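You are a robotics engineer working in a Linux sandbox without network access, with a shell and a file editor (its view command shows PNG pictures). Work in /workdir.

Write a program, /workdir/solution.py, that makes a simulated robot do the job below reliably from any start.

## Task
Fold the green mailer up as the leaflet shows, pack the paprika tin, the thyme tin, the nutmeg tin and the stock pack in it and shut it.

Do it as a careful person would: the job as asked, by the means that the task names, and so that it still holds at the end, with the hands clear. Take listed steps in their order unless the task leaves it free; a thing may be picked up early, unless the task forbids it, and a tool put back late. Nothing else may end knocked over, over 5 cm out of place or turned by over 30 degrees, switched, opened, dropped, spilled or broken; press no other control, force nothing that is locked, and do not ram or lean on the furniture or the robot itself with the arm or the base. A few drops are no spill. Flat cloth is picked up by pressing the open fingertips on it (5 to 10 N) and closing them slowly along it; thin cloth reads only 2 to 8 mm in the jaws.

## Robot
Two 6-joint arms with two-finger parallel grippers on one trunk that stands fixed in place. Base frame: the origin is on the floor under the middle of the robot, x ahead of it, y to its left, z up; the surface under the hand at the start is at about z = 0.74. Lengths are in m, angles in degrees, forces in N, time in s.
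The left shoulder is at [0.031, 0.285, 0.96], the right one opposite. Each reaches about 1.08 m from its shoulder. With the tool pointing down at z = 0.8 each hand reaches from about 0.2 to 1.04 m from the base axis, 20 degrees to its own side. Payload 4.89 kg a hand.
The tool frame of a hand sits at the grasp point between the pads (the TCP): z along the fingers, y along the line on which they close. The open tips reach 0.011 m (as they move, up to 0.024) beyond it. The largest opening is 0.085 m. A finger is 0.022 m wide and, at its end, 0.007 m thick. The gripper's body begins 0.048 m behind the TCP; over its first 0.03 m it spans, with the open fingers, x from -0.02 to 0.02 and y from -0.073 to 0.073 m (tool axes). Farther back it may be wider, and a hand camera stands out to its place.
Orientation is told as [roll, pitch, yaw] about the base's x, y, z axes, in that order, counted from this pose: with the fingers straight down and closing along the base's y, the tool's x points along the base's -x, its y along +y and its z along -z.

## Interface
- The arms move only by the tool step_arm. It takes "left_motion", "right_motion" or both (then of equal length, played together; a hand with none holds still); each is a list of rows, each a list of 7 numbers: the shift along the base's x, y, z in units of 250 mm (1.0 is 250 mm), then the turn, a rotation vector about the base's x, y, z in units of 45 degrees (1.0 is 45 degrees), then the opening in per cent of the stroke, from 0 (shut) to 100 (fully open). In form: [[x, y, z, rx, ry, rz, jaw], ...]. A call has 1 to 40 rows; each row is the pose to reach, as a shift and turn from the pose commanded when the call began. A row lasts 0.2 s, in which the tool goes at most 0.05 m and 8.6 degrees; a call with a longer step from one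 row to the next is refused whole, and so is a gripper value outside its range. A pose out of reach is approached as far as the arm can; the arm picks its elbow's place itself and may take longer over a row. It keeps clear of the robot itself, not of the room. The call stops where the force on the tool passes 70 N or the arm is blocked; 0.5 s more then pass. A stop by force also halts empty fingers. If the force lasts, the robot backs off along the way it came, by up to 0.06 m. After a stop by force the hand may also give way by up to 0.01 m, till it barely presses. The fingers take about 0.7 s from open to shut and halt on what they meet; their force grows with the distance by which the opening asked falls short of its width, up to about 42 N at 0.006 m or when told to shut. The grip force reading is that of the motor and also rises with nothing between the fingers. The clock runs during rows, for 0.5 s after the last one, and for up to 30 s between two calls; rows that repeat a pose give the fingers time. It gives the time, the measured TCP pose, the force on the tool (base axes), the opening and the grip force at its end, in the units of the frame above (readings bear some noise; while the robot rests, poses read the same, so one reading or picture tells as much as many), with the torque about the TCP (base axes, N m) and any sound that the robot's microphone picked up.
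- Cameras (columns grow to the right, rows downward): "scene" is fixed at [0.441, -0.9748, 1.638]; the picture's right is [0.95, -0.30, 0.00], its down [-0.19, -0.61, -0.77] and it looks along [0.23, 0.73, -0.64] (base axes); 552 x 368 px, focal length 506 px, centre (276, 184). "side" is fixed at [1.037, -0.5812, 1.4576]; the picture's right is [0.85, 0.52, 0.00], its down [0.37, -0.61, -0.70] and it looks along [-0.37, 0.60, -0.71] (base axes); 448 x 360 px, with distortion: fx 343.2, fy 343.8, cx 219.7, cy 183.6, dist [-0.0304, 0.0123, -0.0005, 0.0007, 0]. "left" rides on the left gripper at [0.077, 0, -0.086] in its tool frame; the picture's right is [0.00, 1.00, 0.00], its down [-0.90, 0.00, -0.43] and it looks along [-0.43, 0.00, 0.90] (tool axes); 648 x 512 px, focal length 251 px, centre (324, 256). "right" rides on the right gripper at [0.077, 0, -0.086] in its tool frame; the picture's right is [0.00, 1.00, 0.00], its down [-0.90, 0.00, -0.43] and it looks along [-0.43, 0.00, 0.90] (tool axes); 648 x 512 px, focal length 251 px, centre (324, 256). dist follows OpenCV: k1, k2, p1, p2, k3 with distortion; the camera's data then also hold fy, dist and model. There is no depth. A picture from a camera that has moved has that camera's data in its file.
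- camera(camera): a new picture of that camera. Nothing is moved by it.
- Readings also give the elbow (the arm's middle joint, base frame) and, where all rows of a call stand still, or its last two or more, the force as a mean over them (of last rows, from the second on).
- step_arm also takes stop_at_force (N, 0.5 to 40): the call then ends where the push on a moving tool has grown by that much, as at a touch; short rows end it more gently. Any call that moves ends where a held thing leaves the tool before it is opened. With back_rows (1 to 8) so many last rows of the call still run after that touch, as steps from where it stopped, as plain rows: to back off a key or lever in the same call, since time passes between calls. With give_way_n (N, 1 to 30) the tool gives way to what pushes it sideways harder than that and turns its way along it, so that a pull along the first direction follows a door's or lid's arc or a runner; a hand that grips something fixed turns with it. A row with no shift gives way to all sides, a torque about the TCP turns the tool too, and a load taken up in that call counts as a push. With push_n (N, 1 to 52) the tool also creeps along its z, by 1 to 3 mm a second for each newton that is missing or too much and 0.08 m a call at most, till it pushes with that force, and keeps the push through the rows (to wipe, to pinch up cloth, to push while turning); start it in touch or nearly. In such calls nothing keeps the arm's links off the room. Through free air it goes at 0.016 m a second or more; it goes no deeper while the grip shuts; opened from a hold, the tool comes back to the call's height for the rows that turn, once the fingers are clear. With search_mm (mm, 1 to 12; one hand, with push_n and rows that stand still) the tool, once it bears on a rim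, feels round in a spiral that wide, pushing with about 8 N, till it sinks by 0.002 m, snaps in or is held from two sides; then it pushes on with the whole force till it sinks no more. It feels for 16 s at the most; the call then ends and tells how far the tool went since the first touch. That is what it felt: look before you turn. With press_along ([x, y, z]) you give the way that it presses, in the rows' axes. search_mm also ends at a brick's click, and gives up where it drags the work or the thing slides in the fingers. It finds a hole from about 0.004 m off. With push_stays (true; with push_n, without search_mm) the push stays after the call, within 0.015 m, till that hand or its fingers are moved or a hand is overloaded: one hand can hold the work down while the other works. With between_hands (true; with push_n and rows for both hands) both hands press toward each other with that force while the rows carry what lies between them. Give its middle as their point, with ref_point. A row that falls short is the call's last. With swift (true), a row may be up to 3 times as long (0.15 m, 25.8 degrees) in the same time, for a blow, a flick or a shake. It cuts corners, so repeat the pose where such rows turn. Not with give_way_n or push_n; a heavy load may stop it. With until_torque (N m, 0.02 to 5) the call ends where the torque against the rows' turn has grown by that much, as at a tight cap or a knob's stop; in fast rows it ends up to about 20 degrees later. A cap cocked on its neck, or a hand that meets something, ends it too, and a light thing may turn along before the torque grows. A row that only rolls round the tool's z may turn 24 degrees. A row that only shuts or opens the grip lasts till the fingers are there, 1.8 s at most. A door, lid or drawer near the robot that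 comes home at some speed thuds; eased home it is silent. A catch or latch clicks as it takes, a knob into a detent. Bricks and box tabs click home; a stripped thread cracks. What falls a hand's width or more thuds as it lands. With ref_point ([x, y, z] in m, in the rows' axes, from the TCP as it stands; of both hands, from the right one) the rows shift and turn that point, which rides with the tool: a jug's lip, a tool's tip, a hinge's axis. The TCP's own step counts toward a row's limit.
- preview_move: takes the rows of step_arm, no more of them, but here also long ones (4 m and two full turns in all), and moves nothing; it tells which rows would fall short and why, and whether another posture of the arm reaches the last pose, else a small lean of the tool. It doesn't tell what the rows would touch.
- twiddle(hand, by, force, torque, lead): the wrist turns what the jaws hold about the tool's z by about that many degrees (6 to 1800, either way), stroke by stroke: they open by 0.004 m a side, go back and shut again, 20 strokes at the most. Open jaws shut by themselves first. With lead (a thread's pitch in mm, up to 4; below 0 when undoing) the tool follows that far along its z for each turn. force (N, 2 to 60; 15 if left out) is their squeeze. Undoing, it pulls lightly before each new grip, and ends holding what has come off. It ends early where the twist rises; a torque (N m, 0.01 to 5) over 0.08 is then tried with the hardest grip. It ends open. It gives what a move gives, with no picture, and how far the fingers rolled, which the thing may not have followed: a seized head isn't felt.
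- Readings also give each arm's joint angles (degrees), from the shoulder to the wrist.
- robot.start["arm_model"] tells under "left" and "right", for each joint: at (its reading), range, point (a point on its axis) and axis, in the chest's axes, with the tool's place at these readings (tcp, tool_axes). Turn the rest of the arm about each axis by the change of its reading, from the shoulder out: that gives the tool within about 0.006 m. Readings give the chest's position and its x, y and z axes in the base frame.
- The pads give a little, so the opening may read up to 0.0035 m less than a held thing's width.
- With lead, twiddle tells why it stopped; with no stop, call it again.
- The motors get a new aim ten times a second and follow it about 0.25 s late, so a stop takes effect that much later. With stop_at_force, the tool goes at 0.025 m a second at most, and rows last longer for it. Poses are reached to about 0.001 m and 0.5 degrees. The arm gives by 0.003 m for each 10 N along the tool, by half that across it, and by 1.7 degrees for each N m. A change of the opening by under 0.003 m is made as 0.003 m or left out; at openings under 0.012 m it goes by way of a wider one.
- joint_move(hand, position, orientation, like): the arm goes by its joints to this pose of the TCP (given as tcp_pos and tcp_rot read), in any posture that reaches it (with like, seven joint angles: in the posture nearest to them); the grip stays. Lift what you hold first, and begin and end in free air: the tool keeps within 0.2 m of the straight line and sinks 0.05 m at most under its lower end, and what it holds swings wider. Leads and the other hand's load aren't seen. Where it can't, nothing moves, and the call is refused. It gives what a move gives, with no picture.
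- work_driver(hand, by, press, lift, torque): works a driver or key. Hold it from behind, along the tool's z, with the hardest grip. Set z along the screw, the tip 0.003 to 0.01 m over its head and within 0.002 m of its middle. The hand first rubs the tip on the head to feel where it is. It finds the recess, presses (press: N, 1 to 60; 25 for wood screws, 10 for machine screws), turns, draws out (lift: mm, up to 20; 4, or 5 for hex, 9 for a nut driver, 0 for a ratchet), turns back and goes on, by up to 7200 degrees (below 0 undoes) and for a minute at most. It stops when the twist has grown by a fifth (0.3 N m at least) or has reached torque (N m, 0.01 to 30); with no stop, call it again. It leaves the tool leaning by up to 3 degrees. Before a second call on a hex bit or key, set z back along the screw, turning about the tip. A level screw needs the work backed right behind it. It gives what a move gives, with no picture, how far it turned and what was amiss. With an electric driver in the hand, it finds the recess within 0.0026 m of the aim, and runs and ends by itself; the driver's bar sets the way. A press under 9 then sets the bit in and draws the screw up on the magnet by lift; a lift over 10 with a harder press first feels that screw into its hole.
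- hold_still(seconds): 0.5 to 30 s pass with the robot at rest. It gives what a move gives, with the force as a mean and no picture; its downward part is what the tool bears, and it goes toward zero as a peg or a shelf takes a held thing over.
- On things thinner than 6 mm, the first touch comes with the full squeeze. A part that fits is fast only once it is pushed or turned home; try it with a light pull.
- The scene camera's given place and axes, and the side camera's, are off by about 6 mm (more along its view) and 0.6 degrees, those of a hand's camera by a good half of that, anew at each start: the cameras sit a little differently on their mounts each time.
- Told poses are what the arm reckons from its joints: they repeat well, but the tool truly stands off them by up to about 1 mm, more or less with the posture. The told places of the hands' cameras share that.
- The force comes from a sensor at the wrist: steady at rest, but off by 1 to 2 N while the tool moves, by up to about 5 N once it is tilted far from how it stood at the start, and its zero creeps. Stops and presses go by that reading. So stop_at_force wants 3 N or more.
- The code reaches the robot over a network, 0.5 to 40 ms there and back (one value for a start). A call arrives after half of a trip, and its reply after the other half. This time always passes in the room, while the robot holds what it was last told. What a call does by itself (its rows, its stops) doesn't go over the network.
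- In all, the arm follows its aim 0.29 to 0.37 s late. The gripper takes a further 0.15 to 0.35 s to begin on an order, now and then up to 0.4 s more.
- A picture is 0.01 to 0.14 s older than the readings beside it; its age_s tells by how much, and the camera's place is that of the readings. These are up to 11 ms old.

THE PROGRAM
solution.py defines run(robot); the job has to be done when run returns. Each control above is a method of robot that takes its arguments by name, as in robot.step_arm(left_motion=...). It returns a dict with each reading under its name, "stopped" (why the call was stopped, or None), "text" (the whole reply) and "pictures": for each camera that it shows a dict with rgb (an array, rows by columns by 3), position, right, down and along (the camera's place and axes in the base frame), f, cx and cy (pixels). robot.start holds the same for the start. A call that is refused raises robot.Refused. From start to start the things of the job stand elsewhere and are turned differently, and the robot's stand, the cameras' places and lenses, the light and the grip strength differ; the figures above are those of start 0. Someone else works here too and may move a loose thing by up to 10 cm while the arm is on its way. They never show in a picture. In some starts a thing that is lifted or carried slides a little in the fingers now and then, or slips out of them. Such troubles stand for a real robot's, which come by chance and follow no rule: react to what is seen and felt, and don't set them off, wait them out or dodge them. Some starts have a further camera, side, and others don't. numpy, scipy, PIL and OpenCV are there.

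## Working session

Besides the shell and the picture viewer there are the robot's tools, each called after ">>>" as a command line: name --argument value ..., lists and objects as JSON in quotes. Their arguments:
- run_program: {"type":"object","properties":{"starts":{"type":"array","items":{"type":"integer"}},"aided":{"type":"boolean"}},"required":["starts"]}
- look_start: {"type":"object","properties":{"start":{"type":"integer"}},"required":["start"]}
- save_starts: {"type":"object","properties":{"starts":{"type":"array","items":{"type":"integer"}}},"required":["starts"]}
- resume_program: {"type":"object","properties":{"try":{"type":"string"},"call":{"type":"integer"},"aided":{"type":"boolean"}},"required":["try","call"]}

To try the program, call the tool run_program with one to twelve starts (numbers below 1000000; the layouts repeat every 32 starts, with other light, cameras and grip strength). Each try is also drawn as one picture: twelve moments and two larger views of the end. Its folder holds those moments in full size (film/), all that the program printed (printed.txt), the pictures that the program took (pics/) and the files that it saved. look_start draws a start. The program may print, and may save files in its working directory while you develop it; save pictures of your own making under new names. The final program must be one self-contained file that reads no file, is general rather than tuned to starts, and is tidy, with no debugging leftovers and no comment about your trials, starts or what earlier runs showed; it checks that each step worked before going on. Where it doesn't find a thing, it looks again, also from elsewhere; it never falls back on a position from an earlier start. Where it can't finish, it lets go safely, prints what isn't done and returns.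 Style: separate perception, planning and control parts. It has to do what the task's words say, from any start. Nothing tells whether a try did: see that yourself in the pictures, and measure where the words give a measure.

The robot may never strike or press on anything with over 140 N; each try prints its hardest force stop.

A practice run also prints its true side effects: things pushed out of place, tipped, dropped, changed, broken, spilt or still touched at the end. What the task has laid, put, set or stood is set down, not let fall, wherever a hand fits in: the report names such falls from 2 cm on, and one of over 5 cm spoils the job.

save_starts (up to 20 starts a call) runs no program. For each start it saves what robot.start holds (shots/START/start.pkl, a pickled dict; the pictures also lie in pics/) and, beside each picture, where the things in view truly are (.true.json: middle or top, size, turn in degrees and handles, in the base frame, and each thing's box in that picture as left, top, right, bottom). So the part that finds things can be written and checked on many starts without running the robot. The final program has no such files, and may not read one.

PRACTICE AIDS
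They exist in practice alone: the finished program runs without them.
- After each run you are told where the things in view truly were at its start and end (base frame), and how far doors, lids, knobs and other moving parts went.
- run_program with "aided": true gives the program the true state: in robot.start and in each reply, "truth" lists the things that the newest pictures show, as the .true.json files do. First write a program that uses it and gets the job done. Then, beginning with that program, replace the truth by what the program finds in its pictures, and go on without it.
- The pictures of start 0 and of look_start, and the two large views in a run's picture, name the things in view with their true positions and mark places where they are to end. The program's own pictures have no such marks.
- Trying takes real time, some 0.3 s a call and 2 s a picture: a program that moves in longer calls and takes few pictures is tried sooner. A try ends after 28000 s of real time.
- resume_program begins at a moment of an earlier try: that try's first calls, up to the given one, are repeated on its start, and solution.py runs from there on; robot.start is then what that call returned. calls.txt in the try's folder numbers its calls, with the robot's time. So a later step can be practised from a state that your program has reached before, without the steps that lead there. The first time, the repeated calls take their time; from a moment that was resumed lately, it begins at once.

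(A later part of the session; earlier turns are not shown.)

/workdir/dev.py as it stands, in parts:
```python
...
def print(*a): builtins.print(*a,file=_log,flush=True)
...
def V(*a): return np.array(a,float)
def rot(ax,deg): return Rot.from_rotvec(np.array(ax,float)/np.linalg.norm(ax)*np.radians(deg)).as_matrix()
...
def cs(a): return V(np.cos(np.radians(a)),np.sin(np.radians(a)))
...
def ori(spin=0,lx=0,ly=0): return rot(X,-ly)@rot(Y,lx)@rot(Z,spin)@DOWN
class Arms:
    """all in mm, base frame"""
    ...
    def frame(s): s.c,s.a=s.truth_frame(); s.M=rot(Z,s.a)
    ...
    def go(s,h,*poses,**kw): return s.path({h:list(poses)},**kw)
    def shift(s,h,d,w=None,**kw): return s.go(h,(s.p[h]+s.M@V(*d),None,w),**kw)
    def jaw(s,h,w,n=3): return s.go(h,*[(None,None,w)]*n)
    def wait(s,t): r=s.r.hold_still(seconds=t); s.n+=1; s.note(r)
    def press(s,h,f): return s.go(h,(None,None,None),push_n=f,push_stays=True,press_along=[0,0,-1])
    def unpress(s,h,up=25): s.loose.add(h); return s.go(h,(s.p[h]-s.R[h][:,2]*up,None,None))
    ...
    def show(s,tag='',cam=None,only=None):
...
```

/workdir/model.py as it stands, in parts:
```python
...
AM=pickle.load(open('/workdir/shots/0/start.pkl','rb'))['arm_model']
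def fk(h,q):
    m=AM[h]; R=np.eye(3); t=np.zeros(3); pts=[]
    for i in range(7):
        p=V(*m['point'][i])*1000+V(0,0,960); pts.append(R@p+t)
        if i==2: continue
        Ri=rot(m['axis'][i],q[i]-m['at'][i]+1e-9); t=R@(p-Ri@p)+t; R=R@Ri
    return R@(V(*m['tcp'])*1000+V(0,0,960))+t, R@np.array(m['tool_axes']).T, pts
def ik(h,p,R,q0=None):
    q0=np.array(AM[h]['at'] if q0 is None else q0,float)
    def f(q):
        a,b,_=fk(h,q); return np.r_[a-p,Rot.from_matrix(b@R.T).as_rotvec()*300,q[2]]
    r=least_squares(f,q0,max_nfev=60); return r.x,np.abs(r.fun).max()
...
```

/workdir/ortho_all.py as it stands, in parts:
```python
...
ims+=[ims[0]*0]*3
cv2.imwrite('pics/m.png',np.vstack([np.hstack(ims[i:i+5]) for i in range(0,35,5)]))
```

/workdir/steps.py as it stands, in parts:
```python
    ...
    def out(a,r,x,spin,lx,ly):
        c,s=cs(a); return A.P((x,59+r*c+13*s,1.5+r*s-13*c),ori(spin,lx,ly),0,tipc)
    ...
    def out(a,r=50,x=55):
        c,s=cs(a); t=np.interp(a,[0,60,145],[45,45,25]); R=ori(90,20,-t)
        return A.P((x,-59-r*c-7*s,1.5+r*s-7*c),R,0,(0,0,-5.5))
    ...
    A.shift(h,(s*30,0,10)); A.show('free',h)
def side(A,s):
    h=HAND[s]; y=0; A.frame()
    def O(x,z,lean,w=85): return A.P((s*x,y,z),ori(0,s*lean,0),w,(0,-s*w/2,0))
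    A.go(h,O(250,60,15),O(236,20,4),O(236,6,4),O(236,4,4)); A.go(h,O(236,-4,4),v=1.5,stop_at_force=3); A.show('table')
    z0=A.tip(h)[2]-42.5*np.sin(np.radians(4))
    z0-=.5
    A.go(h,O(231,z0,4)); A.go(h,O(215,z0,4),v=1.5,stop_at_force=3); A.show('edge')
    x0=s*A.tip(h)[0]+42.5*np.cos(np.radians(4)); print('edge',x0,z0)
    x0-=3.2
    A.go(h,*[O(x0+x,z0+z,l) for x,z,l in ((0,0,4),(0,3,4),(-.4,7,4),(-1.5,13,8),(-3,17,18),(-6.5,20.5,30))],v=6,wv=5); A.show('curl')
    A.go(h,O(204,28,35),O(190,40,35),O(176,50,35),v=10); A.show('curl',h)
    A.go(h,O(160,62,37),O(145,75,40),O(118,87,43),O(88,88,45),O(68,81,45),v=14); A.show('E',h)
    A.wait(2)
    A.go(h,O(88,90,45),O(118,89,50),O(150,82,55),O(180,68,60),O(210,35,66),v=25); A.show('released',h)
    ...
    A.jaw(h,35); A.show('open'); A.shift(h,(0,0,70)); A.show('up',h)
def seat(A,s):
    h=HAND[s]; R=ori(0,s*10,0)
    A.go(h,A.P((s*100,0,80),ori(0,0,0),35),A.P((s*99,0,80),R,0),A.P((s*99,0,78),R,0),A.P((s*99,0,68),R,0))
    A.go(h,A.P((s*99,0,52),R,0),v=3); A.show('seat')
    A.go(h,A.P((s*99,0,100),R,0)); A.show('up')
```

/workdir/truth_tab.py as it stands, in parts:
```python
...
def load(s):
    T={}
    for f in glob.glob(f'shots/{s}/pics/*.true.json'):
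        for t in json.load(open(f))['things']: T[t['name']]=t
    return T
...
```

```bash
cd /workdir && ./lg 330
```

```text
/workdir/runs/033_start4
(55, -150, -25) 90 20 -45 right hand would fall short: row 2 (row 2: the arm would meet the robot's body; short by 0.032 m and 3.0 degrees; no clear posture reaches the last pose from here; it does with the tool turned by [-10.0, 10.0, -5.0] degrees about the base axes)
(55, -150, -25) 90 35 -35 right hand would fall short: row 2 (row 2: the arm would meet the robot's body; short by 0.045 m and 5.0 degrees; no clear posture reaches the last pose from here; it does with the tool turned by [5.0, -12.0, -7.0] degrees about the base axes)
(55, -150, -25) 45 35 -35 right hand would fall short: row 2 (row 2: the arm would meet the robot's body; short by 0.045 m and 5.0 degrees; no clear posture reaches the last pose from here; it does with the tool turned by [-12.0, 9.0, -1.0] degrees about the base axes)
(55, -150, -25) 0 35 -35 right hand would fall short: row 2 (row 2: the arm would meet the robot's body; short by 0.045 m and 5.0 degrees; no clear posture reaches the last pose from here; it does with the tool turned by [-12.0, 9.0, -1.0] degrees about the base axes)
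(55, -150, -25) 90 45 -25 right hand would fall short: row 2 (row 2: the arm would meet the robot's body; short by 0.107 m and 12.0 degrees; no clear posture reaches the last pose from here; it does with the tool turned by [4.0, -11.0, -10.0] degrees about the base axes)
(55, -150, -25) 90 0 -60 right hand would fall short: row 2 (row 2: the arm would meet the robot's body; short by 0.054 m and 8.0 degrees; no clear posture reaches the last pose from here; it does with the tool turned by [-11.0, 21.0, -18.0] degrees about the base axes)
(55, -150, -25) 0 45 -45 right hand would fall short: row 2 (row 2: the arm would meet the robot's body; short by 0.174 m and 23.0 degrees; another posture of the arm reaches the last pose)
(55, -150, -25) -45 45 -45 right hand would fall short: row 2 (row 2: the arm would meet the robot's body; short by 0.172 m and 24.0 degrees; another posture of the arm reaches the last pose)
(55, -150, -25) 45 45 -45 right hand would fall short: row 2 (row 2: the arm would meet the robot's body; short by 0.174 m and 23.0 degrees; another posture of the arm reaches the last pose)
(55, -104, -20) 90 20 -45 right hand would fall short: row 2 (row 2: the arm would meet the robot's body; short by 0.029 m and 3.0 degrees; no clear posture reaches the last pose from here; it does with the tool turned by [-10.0, 10.0, -5.0] degrees about the base axes)
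(55, -104, -20) 90 35 -35 right hand would fall short: row 2 (row 2: the arm would meet the robot's body; short by 0.022 m and 2.0 degrees; no clear posture reaches the last pose from here; it does with the tool turned by [5.0, -12.0, -7.0] degrees about the base axes)
(55, -104, -20) 45 35 -35 right hand would fall short: row 2 (row 2: the arm would meet the robot's body; short by 0.022 m and 2.0 degrees; no clear posture reaches the last pose from here; it does with the tool turned by [-5.0, -9.0, -11.0] degrees about the base axes)
(55, -104, -20) 0 35 -35 right hand would fall short: row 2 (row 2: the arm would meet the robot's body; short by 0.022 m and 2.0 degrees; no clear posture reaches the last pose from here; it does with the tool turned by [-12.0, 9.0, -1.0] degrees about the base axes)
(55, -104, -20) 90 45 -25 every row is in reach
(55, -104, -20) 90 0 -60 right hand would fall short: row 2 (row 2: the arm would meet the robot's body; short by 0.05 m and 6.0 degrees; no clear posture reaches the last pose from here; it does with the tool turned by [-11.0, 21.0, -18.0] degrees about the base axes)
(55, -104, -20) 0 45 -45 right hand would fall short: row 2 (row 2: the arm would meet the robot's body; short by 0.064 m and 8.0 degrees; no clear posture reaches the last pose from here; it does with the tool turned by [-7.0, 11.0, 8.0] degrees about the base axes)
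(55, -104, -20) -45 45 -45 right hand would fall short: row 2 (row 2: the arm would meet the robot's body; short by 0.064 m and 9.0 degrees; no clear posture reaches the last pose from here; it does with the tool turned by [-7.0, 11.0, 8.0] degrees about the base axes)
(55, -104, -20) 45 45 -45 right hand would fall short: row 2 (row 2: the arm would meet the robot's body; short by 0.065 m and 9.0 degrees; no clear posture reaches the last pose from here; it does with the tool turned by [-2.0, -7.0, -13.0] degrees about the base axes)
(150, -50, -15) 90 20 -45 right hand would fall short: row 2 (row 2: the arm would meet the robot's body; short by 0.023 m and 2.0 degrees; no clear posture reaches the last pose from here; it does with the tool turned by [4.0, -14.0, -4.0] degrees about the base axes)
(150, -50, -15) 90 35 -35 right hand would fall short: row 2 (row 2: the arm would meet the robot's body; short by 0.03 m and 3.0 degrees; no clear posture reaches the last pose from here; it does with the tool turned by [5.0, -12.0, -7.0] degrees about the base axes)
(150, -50, -15) 45 35 -35 right hand would fall short: row 2 (row 2: the arm would meet the robot's body; short by 0.028 m and 3.0 degrees; no clear posture reaches the last pose from here; it does with the tool turned by [-12.0, 0.0, -9.0] degrees about the base axes)
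(150, -50, -15) 0 35 -35 right hand would fall short: row 2 (row 2: the arm would meet the robot's body; short by 0.028 m and 3.0 degrees; no clear posture reaches the last pose from here; it does with the tool turned by [-12.0, 0.0, -9.0] degrees about the base axes)
(150, -50, -15) 90 45 -25 every row is in reach
(150, -50, -15) 90 0 -60 right hand would fall short: row 2 (row 2: the arm would meet the robot's body; short by 0.056 m and 8.0 degrees; no clear posture reaches the last pose from here; it does with the tool turned by [8.0, 0.0, 13.0] degrees about the base axes)
(150, -50, -15) 0 45 -45 right hand would fall short: row 2 (row 2: the arm would meet the robot's body; short by 0.135 m and 19.0 degrees; no clear posture reaches the last pose from here; it does with the tool turned by [-13.0, 8.0, -2.0] degrees about the base axes)
(150, -50, -15) -45 45 -45 right hand would fall short: row 2 (row 2: the arm would meet the robot's body; short by 0.134 m and 19.0 degrees; no clear posture reaches the last pose from here; it does with the tool turned by [-7.0, 11.0, 8.0] degrees about the base axes)
(150, -50, -15) 45 45 -45 right hand would fall short: row 2 (row 2: the arm would meet the robot's body; short by 0.135 m and 19.0 degrees; no clear posture reaches the last pose from here; it does with the tool turned by [-2.0, -7.0, -13.0] degrees about the base axes)
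```

```bash
cd /workdir && cat > e3.py <<'E'
def run(robot):
    A=Arms(robot); A.c=V(0,0,740); A.a=-90; A.M=rot(Z,-90); rng=np.random.default_rng(0); out=[]
    A.go('left',A.P((-450,500,300),ori(0),85))
    def pv(h,*poses):
        rows=[[float(x) for x in(*((p-A.p[h])/250),*(Rot.from_matrix(R@A.R[h].T).as_rotvec(degrees=True)/45),w/.85)] for p,R,w in poses]
        try: r=robot.preview_move(**{h+'_motion':rows}); return r['text'].replace('\n',' ')
        except robot.Refused as e: return 'REF '+str(e)[:200]
    for i in range(400):
        pt=(rng.uniform(-100,450),rng.uniform(300,520),rng.uniform(-25,200)); sp=rng.uniform(-90,90); lx=rng.uniform(-20,70); ly=rng.uniform(-55,15)
        P=A.P(pt,ori(sp,lx,ly)); out.append((pt,sp,lx,ly,P,pv('right',P)))
    pickle.dump((out,A.p['right'],A.R['right']),open('pv.pkl','wb'))
E
cat dev.py steps.py e3.py > solution.py
```

```text
(no output)
```

>>> run_program --starts '[4]' --aided true

```text
start 4: the program ran to its end; ended at 3 s after 401 calls; force stops 0; side effects: none; picture: runs/034_start4/film.png
truly, at the start (base frame, m): green mailer middle [0.627, 0.096, 0.741], turned -88.0 degrees; paprika tin middle [0.867, 0.326, 0.75], turned 2.0 degrees; green mailer inside top [0.631, 0.096, 0.743], turned -88.0 degrees; thyme tin middle [0.773, 0.357, 0.75], turned -110.0 degrees; nutmeg tin middle [0.766, -0.143, 0.75], turned -32.0 degrees; stock pack middle [0.601, -0.192, 0.749], turned 155.0 degrees; green mailer right inner wall middle [0.635, -0.1, 0.741], turned to 0.0 degrees (shut 90.0, open 0.0); green mailer right wall top middle [0.634, -0.069, 0.741], turned to 0.0 degrees (shut 90.0, open 0.0); green mailer left front ear middle [0.534, 0.218, 0.741], turned to -0.0 degrees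 (shut 90.0, open 0.0); green mailer right back ear middle [0.719, -0.026, 0.741], turned to 0.0 degrees (shut 90.0, open 0.0); green mailer left inner wall middle [0.618, 0.293, 0.741], turned to 0.0 degrees (shut 90.0, open 0.0); green mailer right outer wall middle [0.632, -0.036, 0.741], turned to -0.0 degrees (shut 90.0, open 0.0); green mailer left wall top middle [0.619, 0.261, 0.741], turned to 0.0 degrees (shut 90.0, open 0.0); green mailer left outer wall middle [0.621, 0.228, 0.741], turned to -0.0 degrees (shut 90.0, open 0.0); green mailer right lid wing middle [0.807, -0.01, 0.741], turned to 0.0 degrees (shut 90.0, open 0.0); green mailer right front ear middle [0.545, -0.034, 0.741], turned to -0.0 degrees (shut 90.0, open 0.0)
truly, at the end (base frame, m): green mailer middle [0.627, 0.096, 0.741], turned -88.0 degrees; paprika tin middle [0.867, 0.326, 0.75], turned 2.0 degrees; green mailer inside top [0.631, 0.096, 0.743], turned -88.0 degrees; thyme tin middle [0.773, 0.357, 0.75], turned -110.0 degrees; nutmeg tin middle [0.766, -0.143, 0.75], turned -32.0 degrees; stock pack middle [0.601, -0.192, 0.749], turned 155.0 degrees; green mailer right inner wall middle [0.635, -0.1, 0.741], turned to 0.0 degrees (shut 90.0, open 0.0); green mailer right wall top middle [0.634, -0.069, 0.741], turned to 0.0 degrees (shut 90.0, open 0.0); green mailer right back ear middle [0.719, -0.026, 0.741], turned to 0.0 degrees (shut 90.0, open 0.0); green mailer right outer wall middle [0.632, -0.036, 0.741], turned to -0.0 degrees (shut 90.0, open 0.0); green mailer right lid wing middle [0.807, -0.01, 0.741], turned to 0.0 degrees (shut 90.0, open 0.0); green mailer right front ear middle [0.545, -0.034, 0.741], turned to -0.0 degrees (shut 90.0, open 0.0);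 green mailer left inner wall middle [0.618, 0.293, 0.741], turned to 0.0 degrees (shut 90.0, open 0.0); green mailer back wall middle [0.715, 0.1, 0.741], turned to -0.0 degrees (shut 90.0, open 0.0); green mailer left wall top middle [0.619, 0.261, 0.741], turned to 0.0 degrees (shut 90.0, open 0.0); green mailer lid middle [0.801, 0.104, 0.741], turned to -0.0 degrees (shut 90.0, open 0.0)
truly, parts that move: green mailer right inner wall turns from 90 (shut) to 0 (open) degrees: 0 at the start, 0 to 0 on the way, 0 at the end; green mailer right wall top turns from 90 (shut) to 0 (open) degrees: 0 at the start, 0 to 0 on the way, 0 at the end; green mailer left front ear turns from 90 (shut) to 0 (open) degrees: -0 at the start, -0 to -0 on the way, -0 at the end; green mailer right back ear turns from 90 (shut) to 0 (open) degrees: 0 at the start, 0 to 0 on the way, 0 at the end; green mailer left inner wall turns from 90 (shut) to 0 (open) degrees: 0 at the start, 0 to 0 on the way, 0 at the end; green mailer right outer wall turns from 90 (shut) to 0 (open) degrees: -0 at the start, -0 to -0 on the way, -0 at the end; green mailer left wall top turns from 90 (shut) to 0 (open) degrees: 0 at the start, 0 to 0 on the way, 0 at the end; green mailer left outer wall turns from 90 (shut) to 0 (open) degrees: -0 at the start, -0 to -0 on the way, -0 at the end
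```

```bash
cd /workdir && cat > pv_fit.py <<'E'
from model import *
import re,collections
out,p0,R0=pickle.load(open('runs/034_start4/pv.pkl','rb'))
print(collections.Counter(re.sub(r'[-\d.]+','#',o[-1].split(';')[0]) for o in out))
D=[]
for pt,sp,lx,ly,P,t in out:
    q=None
    for k in (.33,.66,1):
        q,e=ik('right',p0+(P[0]-p0)*k,Rot.from_rotvec(Rot.from_matrix(P[1]@R0.T).as_rotvec()*k).as_matrix()@R0,q)
    D.append((q,e,'every row' in t,t,pt,lx,ly,fk('right',q)[2]))
pickle.dump(D,open('pv_q.pkl','wb'))
im=np.full((700,1400,3),255,'u1')
for q,e,ok,t,pt,lx,ly,pts in D:
    c=(0,160,0) if ok else (0,0,255) if 'body' in t else (255,0,0)
    cv2.circle(im,(int(350+q[0]*3.5),int(350-q[1]*4)),3,c,-1)
    cv2.circle(im,(int(750+(q[3]-90)*7),int(350-q[1]*4)),3,c,-1)
for v in range(-90,91,30): cv2.putText(im,str(v),(int(350+v*3.5),690),0,.4,(0,0,0)); cv2.putText(im,str(v),(0,int(350-v*4)),0,.4,(0,0,0))
for v in range(90,181,15): cv2.putText(im,str(v),(int(750+(v-90)*7),690),0,.4,(0,0,0))
cv2.imwrite('pics/m.png',im)
E
python pv_fit.py
```

```text
Counter({'every row is in reach': 327, "right hand would fall short: row # (row #: the arm would meet the robot's body": 70, 'right hand would fall short: row # (row #: joint # at its end (# is at the shoulder)': 3})
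```

View /workdir/pics/m.png

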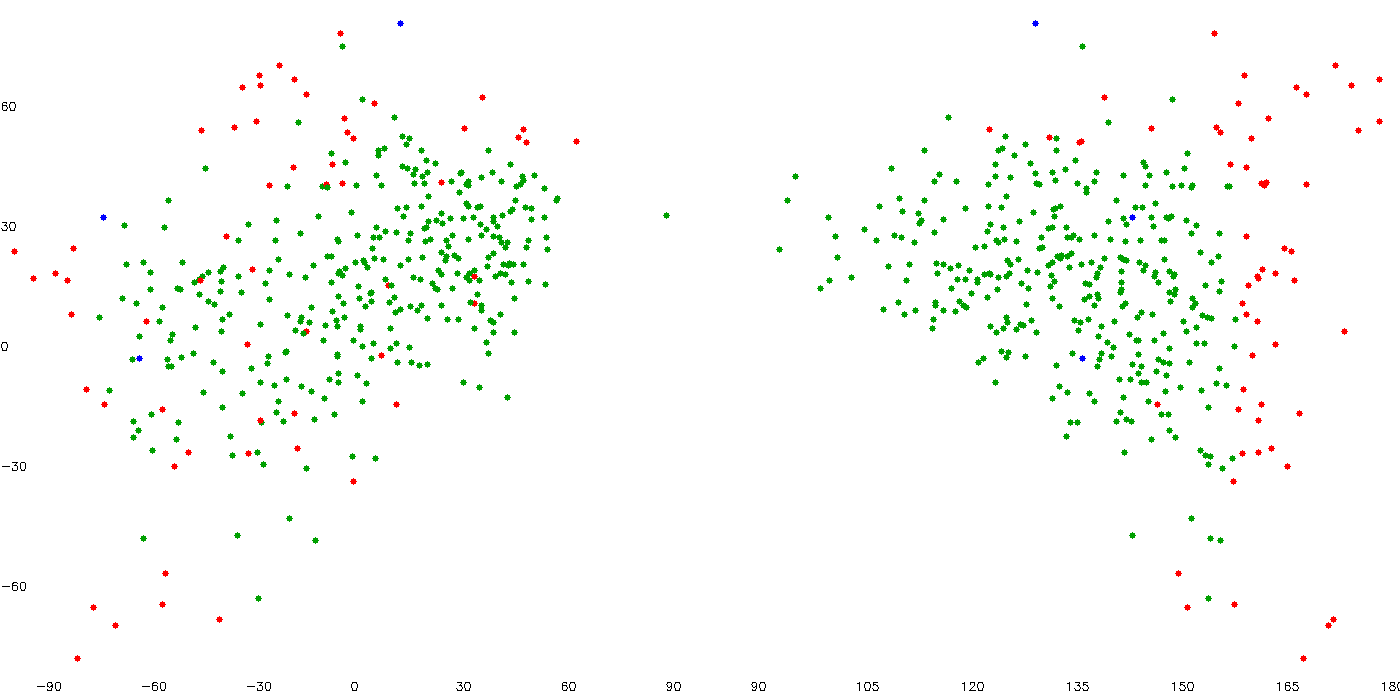

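```bash
cd /workdir
cat > scan.py <<'E'
from model import *
X,Y,Z=np.eye(3)
DOWN=np.array([[0,-1,0],[-1,0,0],[0,0,-1.]])
def ori(spin=0,lx=0,ly=0): return rot(X,-ly+1e-9)@rot(Y,lx+1e-9)@rot(Z,spin+1e-9)@DOWN
M=rot(Z,-90)
def Q(edge,ey,pt,sp,lx,ly):
    c=V(edge-ey,0,740); R=ori(sp,lx,ly); p=c+M@(V(*pt)-R@V(0,0,23.7)); R=M@R
    p0,R0,_=fk('right',AM['right']['at']); q=None
    for k in (.33,.66,1): q,e=ik('right',p0+(p-p0)*k,Rot.from_rotvec(Rot.from_matrix(R@R0.T).as_rotvec()*k).as_matrix()@R0,q)
    return q,e
if __name__=='__main__':
  for pt in ((183,-75,-20),(55,-125,-20),(-40,-125,-20)):
    print(pt)
    for lx in (-30,-15,0,15,30,45,60):
        print(lx,' '.join('%d:[%d,%d,%d]'%(ly,*Q(445,-38,pt,0,lx,ly)[0][[0,1,3]]) for ly in (-15,-25,-35,-45)))
E
python scan.py
```

```text
(183, -75, -20)
-30 -15:[35,31,129] -25:[38,33,132] -35:[41,38,135] -45:[44,44,136]
-15 -15:[28,27,138] -25:[31,32,141] -35:[35,40,143] -45:[38,49,143]
0 -15:[18,26,145] -25:[21,34,149] -35:[24,44,151] -45:[28,57,150]
15 -15:[6,29,151] -25:[7,39,155] -35:[9,54,156] -45:[10,68,154]
30 -15:[-6,34,154] -25:[-7,48,158] -35:[-8,65,158] -45:[-9,80,156]
45 -15:[-16,40,154] -25:[-19,52,158] -35:[-21,67,159] -45:[-24,82,157]
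60 -15:[-24,42,151] -25:[-25,48,154] -35:[-28,56,156] -45:[-30,65,157]
(55, -125, -20)
-30 -15:[50,34,115] -25:[53,36,117] -35:[56,38,119] -45:[59,41,120]
-15 -15:[46,30,125] -25:[49,32,128] -35:[53,37,130] -45:[57,43,130]
0 -15:[39,28,135] -25:[43,33,138] -35:[48,39,139] -45:[52,47,138]
15 -15:[31,31,143] -25:[34,37,145] -35:[39,46,145] -45:[43,55,144]
30 -15:[20,39,148] -25:[23,47,150] -35:[26,57,149] -45:[29,66,147]
45 -15:[9,51,150] -25:[10,60,151] -35:[11,69,149] -45:[13,77,147]
60 -15:[0,63,149] -25:[0,70,148] -35:[0,77,146] -45:[0,83,143]
(-40, -125, -20)
-30 -15:[55,41,99] -25:[58,42,101] -35:[61,43,103] -45:[64,46,104]
-15 -15:[52,36,111] -25:[56,37,114] -35:[59,40,115] -45:[63,44,116]
0 -15:[48,33,121] -25:[52,36,124] -35:[56,40,125] -45:[60,46,125]
15 -15:[42,34,130] -25:[46,38,132] -35:[50,44,133] -45:[54,51,131]
30 -15:[34,40,136] -25:[38,45,137] -35:[41,51,137] -45:[45,58,135]
45 -15:[26,50,139] -25:[28,55,139] -35:[31,61,138] -45:[33,66,136]
60 -15:[18,62,136] -25:[19,66,136] -35:[21,70,134] -45:[22,74,132]
```

```bash
cd /workdir && python - <<'E'
from model import *
from scan import Q
np.set_printoptions(precision=0,suppress=True,linewidth=200)
D=pickle.load(open('pv_q.pkl','rb'))
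L=[]
for q,e,ok,t,pt,lx,ly,pts in D:
    if q[3]<156.5 and (not ok or q[1]>48): L.append((ok,q,pts[4],pts[5],pts[6],t[40:130]))
for l in sorted(L,key=lambda l:(l[0],l[1][1])): print(*l[:5],l[5] if not l[0] else '')
for a in (((150,-50,-15),20,-45),((150,-50,-15),0,-60),((55,-104,-20),20,-45),((55,-104,-20),45,-25),((55,-104,-20),35,-35),((150,-50,-15),45,-25)):
    q,e=Q(445,-33,a[0],90,a[1],a[2]); print(a,q,*fk('right',q)[2][4:])
E
```

```text
False [-124.  -94.    0.  154.   28.   73.  -46.] [ 113. -353. 1125.] [ 219. -424. 1125.] [ 223. -469.  991.] 1: the arm would meet the robot's body; short by 0.1 m and 18.0 degrees; no clear posture 
False [-107.  -89.   -0.  152.   22.   60.  -71.] [  88. -350. 1147.] [ 210. -387. 1147.] [ 253. -419. 1016.] 1: the arm would meet the robot's body; short by 0.079 m and 14.0 degrees; no clear postur
False [-73. -64.   0. 152.  80.  62.   1.] [  69. -426. 1157.] [ 191. -390. 1157.] [ 260. -460. 1056.] 1: the arm would meet the robot's body; short by 0.023 m and 4.0 degrees; no clear posture
False [ -53.  -56.    0.  151.   86.   64. -111.] [  89. -447. 1162.] [ 190. -370. 1162.] [ 276. -410. 1057.] 1: the arm would meet the robot's body; short by 0.018 m and 3.0 degrees; no clear posture
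False [-70. -14.  -0. 148.  79.  64. -35.] [ 127. -586. 1097.] [ 246. -543. 1097.] [ 281. -512.  964.] 1: the arm would meet the robot's body; short by 0.023 m and 4.0 degrees; no clear posture
False [ -60.   -2.   -0.  137.   88.   39. -187.] [ 196. -641. 1106.] [ 306. -578. 1106.] [ 384. -557.  990.] 1: joint 6 at its end (1 is at the shoulder); short by 0.017 m and 5.0 degrees; another po
False [ -70.   33.   -0.  145.  111.   49. -197.] [ 149. -651.  925.] [ 269. -609.  925.] [ 321. -560.  803.] 1: joint 6 at its end (1 is at the shoulder); short by 0.048 m and 12.0 degrees; another p
False [ 50.  52.   0. 137. 238. 116.  18.] [ 229. -205.  835.] [ 131. -124.  835.] [250. -49. 851.] 1: the arm would meet the robot's body; short by 0.028 m and 4.0 degrees; no clear posture
False [ 65.  52.   0. 137. 221. 134. -37.] [ 169. -172.  834.] [  54. -118.  834.] [170. -37. 824.] 1: the arm would meet the robot's body; short by 0.036 m and 7.0 degrees; no clear posture
False [ 48.  53.   0. 133. 236.  96. 116.] [ 255. -192.  825.] [ 160. -107.  825.] [262. -10. 837.] 1: the arm would meet the robot's body; short by 0.036 m and 6.0 degrees; no clear posture
False [ 49.  55.  -0. 124. 227. 111.  45.] [ 284. -147.  811.] [188. -65. 811.] [303.  16. 823.] 1: the arm would meet the robot's body; short by 0.029 m and 3.0 degrees; no clear posture
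False [ 33.  55.   0. 147. 270.  66.  81.] [ 223. -307.  840.] [ 154. -200.  840.] [236. -99. 895.] 1: the arm would meet the robot's body; short by 0.022 m and 4.0 degrees; no clear posture
False [ 38.  63.  -0. 141. 265.  69.  93.] [ 230. -279.  794.] [ 152. -179.  794.] [233. -71. 837.] 1: the arm would meet the robot's body; short by 0.057 m and 9.0 degrees; no clear posture
False [ -3.  79.  -0. 156. 283.  73. -53.] [ 155. -417.  818.] [ 161. -291.  818.] [ 300. -269.  826.] 1: the arm would meet the robot's body; short by 0.053 m and 10.0 degrees; another posture
False [ 15.  82.   0. 131. 277.  33. -16.] [ 261. -360.  691.] [ 230. -238.  691.] [ 298. -133.  758.] 1: joint 4 at its end (1 is at the shoulder); short by 0.012 m and 2.0 degrees; another po
True [  8.  49.  -0. 128. 207.  24.  75.] [ 399. -364.  850.] [ 381. -238.  850.] [ 474. -133.  865.] 
True [ -5.  49.   0. 152. 241.  57.  72.] [ 237. -429.  874.] [ 249. -303.  874.] [ 384. -260.  872.] 
True [  8.  50.  -0. 134. 240.  36.  12.] [ 356. -371.  843.] [ 338. -245.  843.] [ 429. -150.  895.] 
True [ 20.  50.   0. 126. 199.  31. -44.] [ 392. -290.  843.] [ 348. -171.  843.] [423. -52. 835.] 
True [ 40.  50.   0. 115. 205.  96.  26.] [ 385. -141.  855.] [303. -44. 855.] [419.  37. 844.] 
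True [ 10.  50.   0. 126. 205.  24. -10.] [ 405. -354.  840.] [ 384. -229.  840.] [ 474. -120.  852.] 
True [ 16.  51.  -0. 129. 221.  37. -35.] [ 372. -322.  833.] [ 336. -200.  833.] [424. -91. 853.] 
True [ 17.  53.   0. 134. 226.  41.  61.] [ 339. -328.  827.] [ 302. -206.  827.] [ 394. -100.  840.] 
True [ 15.  53.   0. 127. 243.  34.  94.] [ 388. -325.  822.] [ 356. -202.  822.] [427. -98. 886.] 
True [ -15.   57.    0.  141.  200.   20. -104.] [ 289. -473.  820.] [ 321. -350.  820.] [ 443. -286.  790.] 
True [ 13.  58.  -0. 118. 210.  27. 101.] [ 434. -328.  794.] [ 406. -205.  794.] [492. -94. 812.] 
True [  4.  63.  -0. 150. 255.  65.  85.] [ 223. -403.  826.] [ 215. -276.  826.] [ 348. -226.  827.] 
True [ -2.  76.   0. 137. 261.  23. -48.] [ 257. -420.  736.] [ 262. -293.  736.] [ 361. -205.  785.] 
((150, -50, -15), 20, -45) [ 12.  63.  -0. 151. 262.  79. -81.] [ 212. -379.  828.] [ 185. -255.  828.] [ 318. -207.  835.]
((150, -50, -15), 0, -60) [ 37.  67.   0. 140. 261. 121. -70.] [ 227. -287.  777.] [ 151. -185.  777.] [ 284. -150.  808.]
((55, -104, -20), 20, -45) [ 37.  58.   0. 145. 251.  98. -64.] [ 221. -287.  822.] [ 144. -187.  822.] [ 264. -112.  830.]
((55, -104, -20), 45, -25) [ 10.  59.   0. 150. 241.  50. -78.] [ 234. -382.  836.] [ 212. -257.  836.] [ 324. -172.  826.]
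((55, -104, -20), 35, -35) [ 20.  60.  -0. 149. 253.  68. -72.] [ 225. -352.  829.] [ 181. -232.  829.] [ 296. -150.  831.]
((150, -50, -15), 45, -25) [ -11.   51.    0.  153.  218.   41. -105.] [ 230. -445.  871.] [ 253. -320.  871.] [ 378. -267.  831.]
```

```bash
cd /workdir
python - <<'E'
s=open('steps.py').read()
i=s.index("def side(A,s):"); j=s.index("def seat")
s=s[:i]+'''TIPC=(0,0,-5.5)
def side(A,s):
    h=HAND[s]; A.frame(); R=ori(0,s*10,-35)
    def low(a,r=76):
        c,sn=cs(a); k=np.interp(a,[0,45,80],[14,16,11]); return A.P((s*(103.3+r*c+k*sn),-58,1.5+r*sn-k*c),R,0,TIPC)
    A.go(h,A.P((s*180,-100,60),R,0),A.P((s*180,-95,-22),R,0,TIPC),A.P((s*180,-58,-22),R,0,TIPC)); A.show('under')
    A.go(h,low(0),low(10),low(20),v=8); A.show('20',h)
    A.go(h,low(35),low(50),v=14); A.show('50',h)
    A.go(h,low(65),low(80),v=14); A.show('80',h); A.wait(1)
    A.go(h,low(60),low(40),low(25),v=25); A.show('down')
    def B(p,lean): return A.P((s*p[0],0,p[1]),ori(0,s*lean,0),0,TIPC)
    def up(a,r): c,sn=cs(a); return V(103.3+r*c+8*sn,1.5+r*sn-8*c)
    def over(a,r=21): c,sn=cs(a); return V(103.3-r*sn+8*c,59.6+r*c+8*sn)
    A.go(h,A.P((s*240,-70,35),ori(0,s*20,-15),0),B((245,45),62),B((195,45),62)); A.show('behind',h)
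    A.go(h,*[B(up(a,r),62) for a,r in ((42,76),(55,77),(68,78),(80,79),(90,79))],v=16); A.show('upright',h)
    A.go(h,*[B(over(a),l) for a,l in ((20,57),(40,50))],v=6); A.show('over',h)
    A.go(h,*[B(over(a),l) for a,l in ((60,42),(80,35))],v=6); A.show('over',h)
    A.go(h,*[B(over(a,23),l) for a,l in ((95,30),(105,28))],v=6); A.show('over',h)
    A.wait(2)
    A.go(h,B((88,80),35),B((115,84),48),B((150,72),58),B((195,45),65),v=25); A.show('released',h)
def roll(A,s,y=0):
    h=HAND[s]
    def VP(o,i,w=None):
        d=V(*i)-V(*o); g=np.linalg.norm(d); w=g if w is None else w
        return A.P((s*(o[0]+i[0])/2,y,(o[1]+i[1])/2),ori(0,s*np.degrees(np.arctan2(d[1],-d[0])),0),w)
    A.go(h,*[VP((200,22),(181,66))]*4); A.show('ready')
    for o,i in (((160,22),(138,70)),((135,23),(108,77)),((113,24),(82,73))):
        A.go(h,VP(o,i),v=10); A.show('in %d'%i[0])
    def pinch(d,w=None,dz=0):
        c,sn=cs(d); r=np.interp(d,[0,90],[28,40]); k=V(96.7,60.8)
        return VP((105,np.interp(d,[0,90],[24,20.8])+dz),(k[0]-r*c-1.5*sn,k[1]-r*sn+1.5*c+dz),w)
    for d in (0,20,40,55,70,82):
        A.go(h,pinch(d),pinch(d),v=10); A.show('pinch %d'%d)
    A.go(h,*[pinch(90,0)]*3); A.show('shut')
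    A.jaw(h,35); A.show('open'); A.shift(h,(0,0,70)); A.show('up',h)
'''+s[j:]
open('steps.py','w').write(s)
E
cat > e3.py <<'E'
def run(robot):
    A=Arms(robot); h='right'
    A.go('left',A.P((-190,-90,75),ori(0,-20,0),0))
    A.unpress(h); A.go(h,A.P((75,-8,90),ori(0),85),A.P((100,0,90),ori(0),40),A.P((100,0,25),ori(0),40)); A.jaw(h,0)
    d=555+38-A.c[0]; A.go(h,(A.p[h]+V(d,0,1),None,None),v=15); A.press(h,15); A.show('moved','left side')
    side(A,-1); roll(A,-1); seat(A,-1)
    A.go('left',A.P((-200,0,150),ori(0,-20,0),85)); A.loose.add(h); A.jaw(h,40); A.unpress('right',70); A.go('right',A.P((200,0,150),ori(0,20,0),85)); A.show('end','left right side')
    print('wall',time.time()-A.t0)
E
cat dev.py steps.py e3.py > solution.py
```

```text
(no output)
```

>>> resume_program --try "029_start30" --call 150 --aided true

```text
start 30: the program ran to its end; ended at 320 s after 56 calls; force stops 1, the hardest at 70 N; side effects: none; picture: runs/035_start30/film.png
truly, at the start (base frame, m): green mailer middle [0.737, 0.07, 0.741], turned -87.0 degrees; paprika tin middle [0.69, 0.374, 0.75], turned 116.0 degrees; green mailer inside top [0.741, 0.071, 0.743], turned -87.0 degrees; thyme tin middle [0.881, 0.312, 0.75], turned -131.0 degrees; nutmeg tin middle [0.9, -0.347, 0.75], turned 127.0 degrees; stock pack middle [0.641, -0.396, 0.749], turned -160.0 degrees; green mailer left front ear middle [0.643, 0.191, 0.741], turned to -0.0 degrees (shut 90.0, open 0.0); green mailer left wall top middle [0.727, 0.235, 0.741], turned to 0.0 degrees (shut 90.0, open 0.0); green mailer left inner wall middle [0.725, 0.267, 0.741], turned to 0.0 degrees (shut 90.0, open 0.0); green mailer left outer wall middle [0.729, 0.203, 0.741], turned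 to -0.0 degrees (shut 90.0, open 0.0); green mailer left back ear middle [0.816, 0.201, 0.741], turned to 0.0 degrees (shut 90.0, open 0.0); green mailer front wall middle [0.65, 0.065, 0.741], turned to 0.0 degrees (shut 90.0, open 0.0); green mailer back wall middle [0.825, 0.076, 0.741], turned to -0.0 degrees (shut 90.0, open 0.0); green mailer left lid wing middle [0.906, 0.194, 0.741], turned to 0.0 degrees (shut 90.0, open 0.0); green mailer lid middle [0.911, 0.081, 0.741], turned to -0.0 degrees (shut 90.0, open 0.0); green mailer right front ear middle [0.658, -0.061, 0.741], turned to -0.0 degrees (shut 90.0, open 0.0)
truly, at the end (base frame, m): green mailer middle [0.594, 0.01, 0.741], turned -88.0 degrees; paprika tin middle [0.69, 0.374, 0.75], turned 116.0 degrees; green mailer inside top [0.598, 0.01, 0.743], turned -88.0 degrees; thyme tin middle [0.881, 0.312, 0.75], turned -131.0 degrees; nutmeg tin middle [0.9, -0.347, 0.75], turned 127.0 degrees; stock pack middle [0.641, -0.396, 0.749], turned -160.0 degrees; green mailer right lid wing middle [0.659, -0.102, 0.858], turned to -0.3 degrees (shut 90.0, open 0.0); green mailer left lid wing middle [0.652, 0.125, 0.858], turned to 0.0 degrees (shut 90.0, open 0.0); green mailer left inner wall middle [0.59, 0.137, 0.807], turned to 33.9 degrees (shut 90.0, open 0.0); green mailer left wall top middle [0.589, 0.156, 0.783], turned to 58.1 degrees (shut 90.0, open 0.0); green mailer right wall top middle [0.597, -0.09, 0.8], turned to 79.9 degrees (shut 90.0, open 0.0); green mailer left outer wall middle [0.59, 0.135, 0.761], turned to 40.7 degrees (shut 90.0, open 0.0); green mailer right outer wall middle [0.597, -0.094, 0.771], turned to 89.6 degrees (shut 90.0, open 0.0); green mailer right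 inner wall middle [0.597, -0.087, 0.772], turned to 99.3 degrees (shut 90.0, open 0.0); green mailer right front ear middle [0.563, -0.091, 0.77], turned to 89.5 degrees (shut 90.0, open 0.0); green mailer right back ear middle [0.631, -0.089, 0.77], turned to 89.5 degrees (shut 90.0, open 0.0)
truly, parts that move: green mailer left front ear turns from 90 (shut) to 0 (open) degrees: -0 at the start, -0 to 90.4 on the way, 90.2 at the end; green mailer left wall top turns from 90 (shut) to 0 (open) degrees: 0 at the start, 0 to 99.7 on the way, 58.1 at the end; green mailer left inner wall turns from 90 (shut) to 0 (open) degrees: 0 at the start, 0 to 63.2 on the way, 33.9 at the end; green mailer left outer wall turns from 90 (shut) to 0 (open) degrees: -0 at the start, -0 to 90.5 on the way, 40.7 at the end; green mailer left back ear turns from 90 (shut) to 0 (open) degrees: 0 at the start, 0 to 90.3 on the way, 88.4 at the end; green mailer front wall turns from 90 (shut) to 0 (open) degrees: 0 at the start, 0 to 88.2 on the way, 88.2 at the end; green mailer back wall turns from 90 (shut) to 0 (open) degrees: -0 at the start, -0 to 88.3 on the way, 88.3 at the end; green mailer left lid wing turns from 90 (shut) to 0 (open) degrees: 0 at the start, 0 to 0 on the way, 0 at the end
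```

```bash
cd /workdir && ./lg 200 | sed 's/r(10[0-9],-*[0-9],2[0-9]) //'; tail -1 runs/035*/calls.txt
```

```text
/workdir/runs/035_start30
   (left the tool)
#9 moved t262 l(-190,-89,75) F(-1,-0,-2) w0 r(98,-32,24) F(1,-4,19) w9 | M(-2,-32) -0.0 BW=88 FW=88 LFE=90? RBE=90 RFE=90 RIW=100 ROW=90 RWT=80
#10 under t266 l(-179,-54,-26) F(-0,-1,-3) w0 F(-1,4,11) w9 | M(0,1) -0.2 
#12 20 t268 l(-179,-55,9) F(-1,-2,-4) w0 F(-0,3,13) w10 | M(0,2) -0.8 tilt1 LOW=13
#14 50 t269 l(-163,-55,46) F(-1,-1,-5) w0 F(1,-2,19) w10 | M(0,3) -1.0 tilt1 LOW=42 LWT=2
#16 80 t271 l(-127,-55,71) F(-2,-2,-4) w0 F(-0,3,12) w10 | M(1,2) -0.6 tilt1 LOW=76
#18 down t274 l(-178,-54,16) F(-1,-1,-2) w0 F(-1,3,11) w10 | M(1,2) -0.2 LOW=37
#20 behind t277 l(-190,0,42) F(-3,-1,-4) w0 F(-0,-5,15) w9 | M(1,1) 0.0 
#22 upright t279 l(-106,1,78) F(-3,-0,-4) w0 F(-0,3,10) w9 | M(1,1) 0.0 tilt1 LBE=89 LOW=88
#24 over t281 l(-94,0,78) F(-6,-1,-2) w0 F(3,-4,20) w9 | M(2,1) -0.2 LIW=10 LOW=90 LWT=19
#26 over t282 l(-82,0,69) F(-5,-0,0) w0 F(4,-3,17) w9 | M(3,1) -0.2 LIW=8 LWT=63
#28 over t284 l(-76,1,59) F(-2,-0,1) w0 F(2,1,12) w9 | M(2,1) -0.2 LWT=97
#31 released t288 l(-190,0,43) F(-2,-1,-3) w0 F(1,-1,13) w9 | M(1,1) -0.1 LIW=2 LOW=50 LWT=53
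#32 ready t290 l(-191,-0,44) F(-2,-0,-4) w48 F(-0,-2,14) w9 | M(1,1) 0.0 
#33 in 138 t292 l(-149,1,47) F(-2,-1,-4) w52 F(1,-2,12) w9 | M(1,1) -0.2 
#34 in 108 t294 l(-122,1,50) F(-3,-1,-3) w61 F(1,-5,19) w9 | M(1,1) -0.2 LOW=67 LWT=61
#35 in 82 t296 l(-98,0,49) F(-3,-0,-3) w58 F(-0,2,11) w9 | M(1,1) 0.0 LOW=82 LWT=70
#36 pinch 0 t298 l(-87,1,44) F(-3,-0,-2) w53 r(101,1,19) F(1,2,12) w9 | M(1,1) -0.2 LIW=5 LOW=90 LWT=81
#37 pinch 20 t299 l(-87,0,38) F(-1,0,-1) w47 r(101,1,19) F(-1,2,11) w9 | M(1,1) 0.0 LIW=7 LWT=98
#38 pinch 40 t300 l(-88,0,33) F(-0,-2,2) w39 r(101,1,19) F(0,-2,18) w9 | M(1,1) -0.2 LIW=24 LWT=100
#39 pinch 55 t301 l(-90,0,28) F(2,-2,1) w32 r(101,1,19) F(-1,-0,16) w9 | M(1,1) -0.2 LIW=42
#40 pinch 70 t303 l(-94,0,25) F(2,-1,1) w23 r(100,1,18) F(-2,3,13) w9 | M(1,1) 0.0 LIW=59
#41 pinch 82 t304 l(-95,0,26) F(6,-2,5) w21 r(100,1,18) F(-0,-1,14) w9 | M(0,0) 0.0 LIW=62 LWT=98
#42 shut t305 l(-96,0,26) F(9,-5,12) w20 r(99,1,18) F(-3,1,16) w9 | M(-1,0) 0.0 
#43 open t307 l(-96,0,27) F(1,-1,-1) w36 r(100,1,18) F(-4,2,12) w9 | M(-1,1) 0.0 LIW=56 LOW=89 LWT=94
#45 up t308 l(-101,-0,92) F(0,-0,-1) w36 r(100,1,18) F(-1,-3,15) w9 | M(0,0) 0.2 LFE=89 LIW=34 LOW=52? LWT=58
   stopped: stopped in row 6 (left hand): the force on the tool passed its limit at 70 N (the readings are from after the stop); the commanded pose is now the mea
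#47 seat t312 l(-100,1,60) F(1,-1,2) w0 r(102,1,18) F(-1,1,-1) w9 | M(1,1) -0.1 LIW=43 LWT=84
   (left the tool)
#49 up t314 l(-99,-1,100) F(-1,-1,-2) w0 r(102,1,18) F(-0,0,-1) w9 | M(2,1) -0.1 LIW=34 LWT=58
#56 end t320 l(-200,0,150) F(-0,-0,-2) w85 r(200,-0,150) F(-1,1,-2) w85 | M(1,1) -0.2 LOW=41
wall 158.47833728790283
206 320.0 s camera
```

```bash
cd /workdir && python - <<'E'
s=open('steps.py').read()
i=s.index("    for o,i in (((160,22)"); j=s.index("def seat")
s=s[:i]+'''    for o,i in (((160,22),(138,74)),((135,23),(106,82)),((113,24),(74,78))):
        A.go(h,VP(o,i),v=10); A.show('in %d'%i[0])
    for o,i in (((105.5,24),(56,62)),((105,24),(54.8,44.7)),((105,24),(62,31.3)),((105,24),(68,26)),((105,25),(76,26)),((105,26),(83,27)),((105,27),(89,27.5))):
        A.go(h,VP(o,i),VP(o,i),v=10); A.show('pinch %d'%i[0])
    A.go(h,*[VP((105,27.5),(95,27.5),0)]*3); A.show('shut')
    A.jaw(h,35); A.show('open'); A.shift(h,(0,0,70)); A.show('up',h)
'''+s[j:]
s=s.replace("A.go(h,A.P((s*99,0,52),R,0),v=3)","A.go(h,A.P((s*99,0,50),R,0),v=3,stop_at_force=18)")
open('steps.py','w').write(s)
E
cat > e3.py <<'E'
def run(robot):
    A=Arms(robot); h='right'
    roll(A,-1); seat(A,-1)
    A.go('left',A.P((-200,0,150),ori(0,-20,0),85)); A.loose.add(h); A.jaw(h,40); A.unpress('right',70); A.go('right',A.P((200,0,150),ori(0,20,0),85)); A.show('end','left right side')
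    print('wall',time.time()-A.t0)
E
cat dev.py steps.py e3.py > solution.py; sed -n 179,183p runs/035*/calls.txt
```

```text
179 286.1 s hold_still
180 288.4 s step_arm
181 288.5 s camera
182 289.9 s step_arm
183 292.4 s step_arm
```

>>> resume_program --try "035_start30" --call 181 --aided true

```text
start 30: the program ran to its end; ended at 323 s after 27 calls; force stops 0; side effects: none; picture: runs/036_start30/film.png
truly, at the start (base frame, m): green mailer middle [0.737, 0.07, 0.741], turned -87.0 degrees; paprika tin middle [0.69, 0.374, 0.75], turned 116.0 degrees; green mailer inside top [0.741, 0.071, 0.743], turned -87.0 degrees; thyme tin middle [0.881, 0.312, 0.75], turned -131.0 degrees; nutmeg tin middle [0.9, -0.347, 0.75], turned 127.0 degrees; stock pack middle [0.641, -0.396, 0.749], turned -160.0 degrees; green mailer left front ear middle [0.643, 0.191, 0.741], turned to -0.0 degrees (shut 90.0, open 0.0); green mailer left wall top middle [0.727, 0.235, 0.741], turned to 0.0 degrees (shut 90.0, open 0.0); green mailer left inner wall middle [0.725, 0.267, 0.741], turned to 0.0 degrees (shut 90.0, open 0.0); green mailer left outer wall middle [0.729, 0.203, 0.741], turned to -0.0 degrees (shut 90.0, open 0.0); green mailer left back ear middle [0.816, 0.201, 0.741], turned to 0.0 degrees (shut 90.0, open 0.0); green mailer front wall middle [0.65, 0.065, 0.741], turned to 0.0 degrees (shut 90.0, open 0.0); green mailer back wall middle [0.825, 0.076, 0.741], turned to -0.0 degrees (shut 90.0, open 0.0); green mailer left lid wing middle [0.906, 0.194, 0.741], turned to 0.0 degrees (shut 90.0, open 0.0); green mailer lid middle [0.911, 0.081, 0.741], turned to -0.0 degrees (shut 90.0, open 0.0); green mailer right front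 ear middle [0.658, -0.061, 0.741], turned to -0.0 degrees (shut 90.0, open 0.0)
truly, at the end (base frame, m): green mailer middle [0.594, 0.011, 0.741], turned -88.0 degrees; paprika tin middle [0.69, 0.374, 0.75], turned 116.0 degrees; green mailer inside top [0.598, 0.011, 0.743], turned -88.0 degrees; thyme tin middle [0.881, 0.312, 0.75], turned -131.0 degrees; nutmeg tin middle [0.9, -0.347, 0.75], turned 127.0 degrees; stock pack middle [0.641, -0.396, 0.749], turned -160.0 degrees; green mailer left lid wing middle [0.652, 0.126, 0.858], turned to 0.0 degrees (shut 90.0, open 0.0); green mailer right lid wing middle [0.659, -0.101, 0.858], turned to -0.3 degrees (shut 90.0, open 0.0); green mailer left inner wall middle [0.59, 0.136, 0.805], turned to 39.0 degrees (shut 90.0, open 0.0); green mailer left wall top middle [0.589, 0.157, 0.783], turned to 58.0 degrees (shut 90.0, open 0.0); green mailer right wall top middle [0.597, -0.089, 0.8], turned to 80.4 degrees (shut 90.0, open 0.0); green mailer left outer wall middle [0.59, 0.136, 0.761], turned to 40.9 degrees (shut 90.0, open 0.0); green mailer right outer wall middle [0.597, -0.093, 0.771], turned to 89.6 degrees (shut 90.0, open 0.0); green mailer left front ear middle [0.557, 0.111, 0.77], turned to 86.9 degrees (shut 90.0, open 0.0); green mailer left back ear middle [0.624, 0.113, 0.77], turned to 86.8 degrees (shut 90.0, open 0.0); green mailer right inner wall middle [0.597, -0.086, 0.772], turned to 98.8 degrees (shut 90.0, open 0.0)
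truly, parts that move: green mailer left front ear turns from 90 (shut) to 0 (open) degrees: -0 at the start, -0 to 90.4 on the way, 86.9 at the end; green mailer left wall top turns from 90 (shut) to 0 (open) degrees: 0 at the start, 0 to 99.5 on the way, 58 at the end; green mailer left inner wall turns from 90 (shut) to 0 (open) degrees: 0 at the start, 0 to 68.5 on the way, 39 at the end; green mailer left outer wall turns from 90 (shut) to 0 (open) degrees: -0 at the start, -0 to 90.5 on the way, 40.9 at the end; green mailer left back ear turns from 90 (shut) to 0 (open) degrees: 0 at the start, 0 to 90.3 on the way, 86.8 at the end; green mailer front wall turns from 90 (shut) to 0 (open) degrees: 0 at the start, 0 to 88.3 on the way, 88.3 at the end; green mailer back wall turns from 90 (shut) to 0 (open) degrees: -0 at the start, -0 to 88.3 on the way, 88.3 at the end; green mailer left lid wing turns from 90 (shut) to 0 (open) degrees: 0 at the start, 0 to 0 on the way, 0 at the end
```

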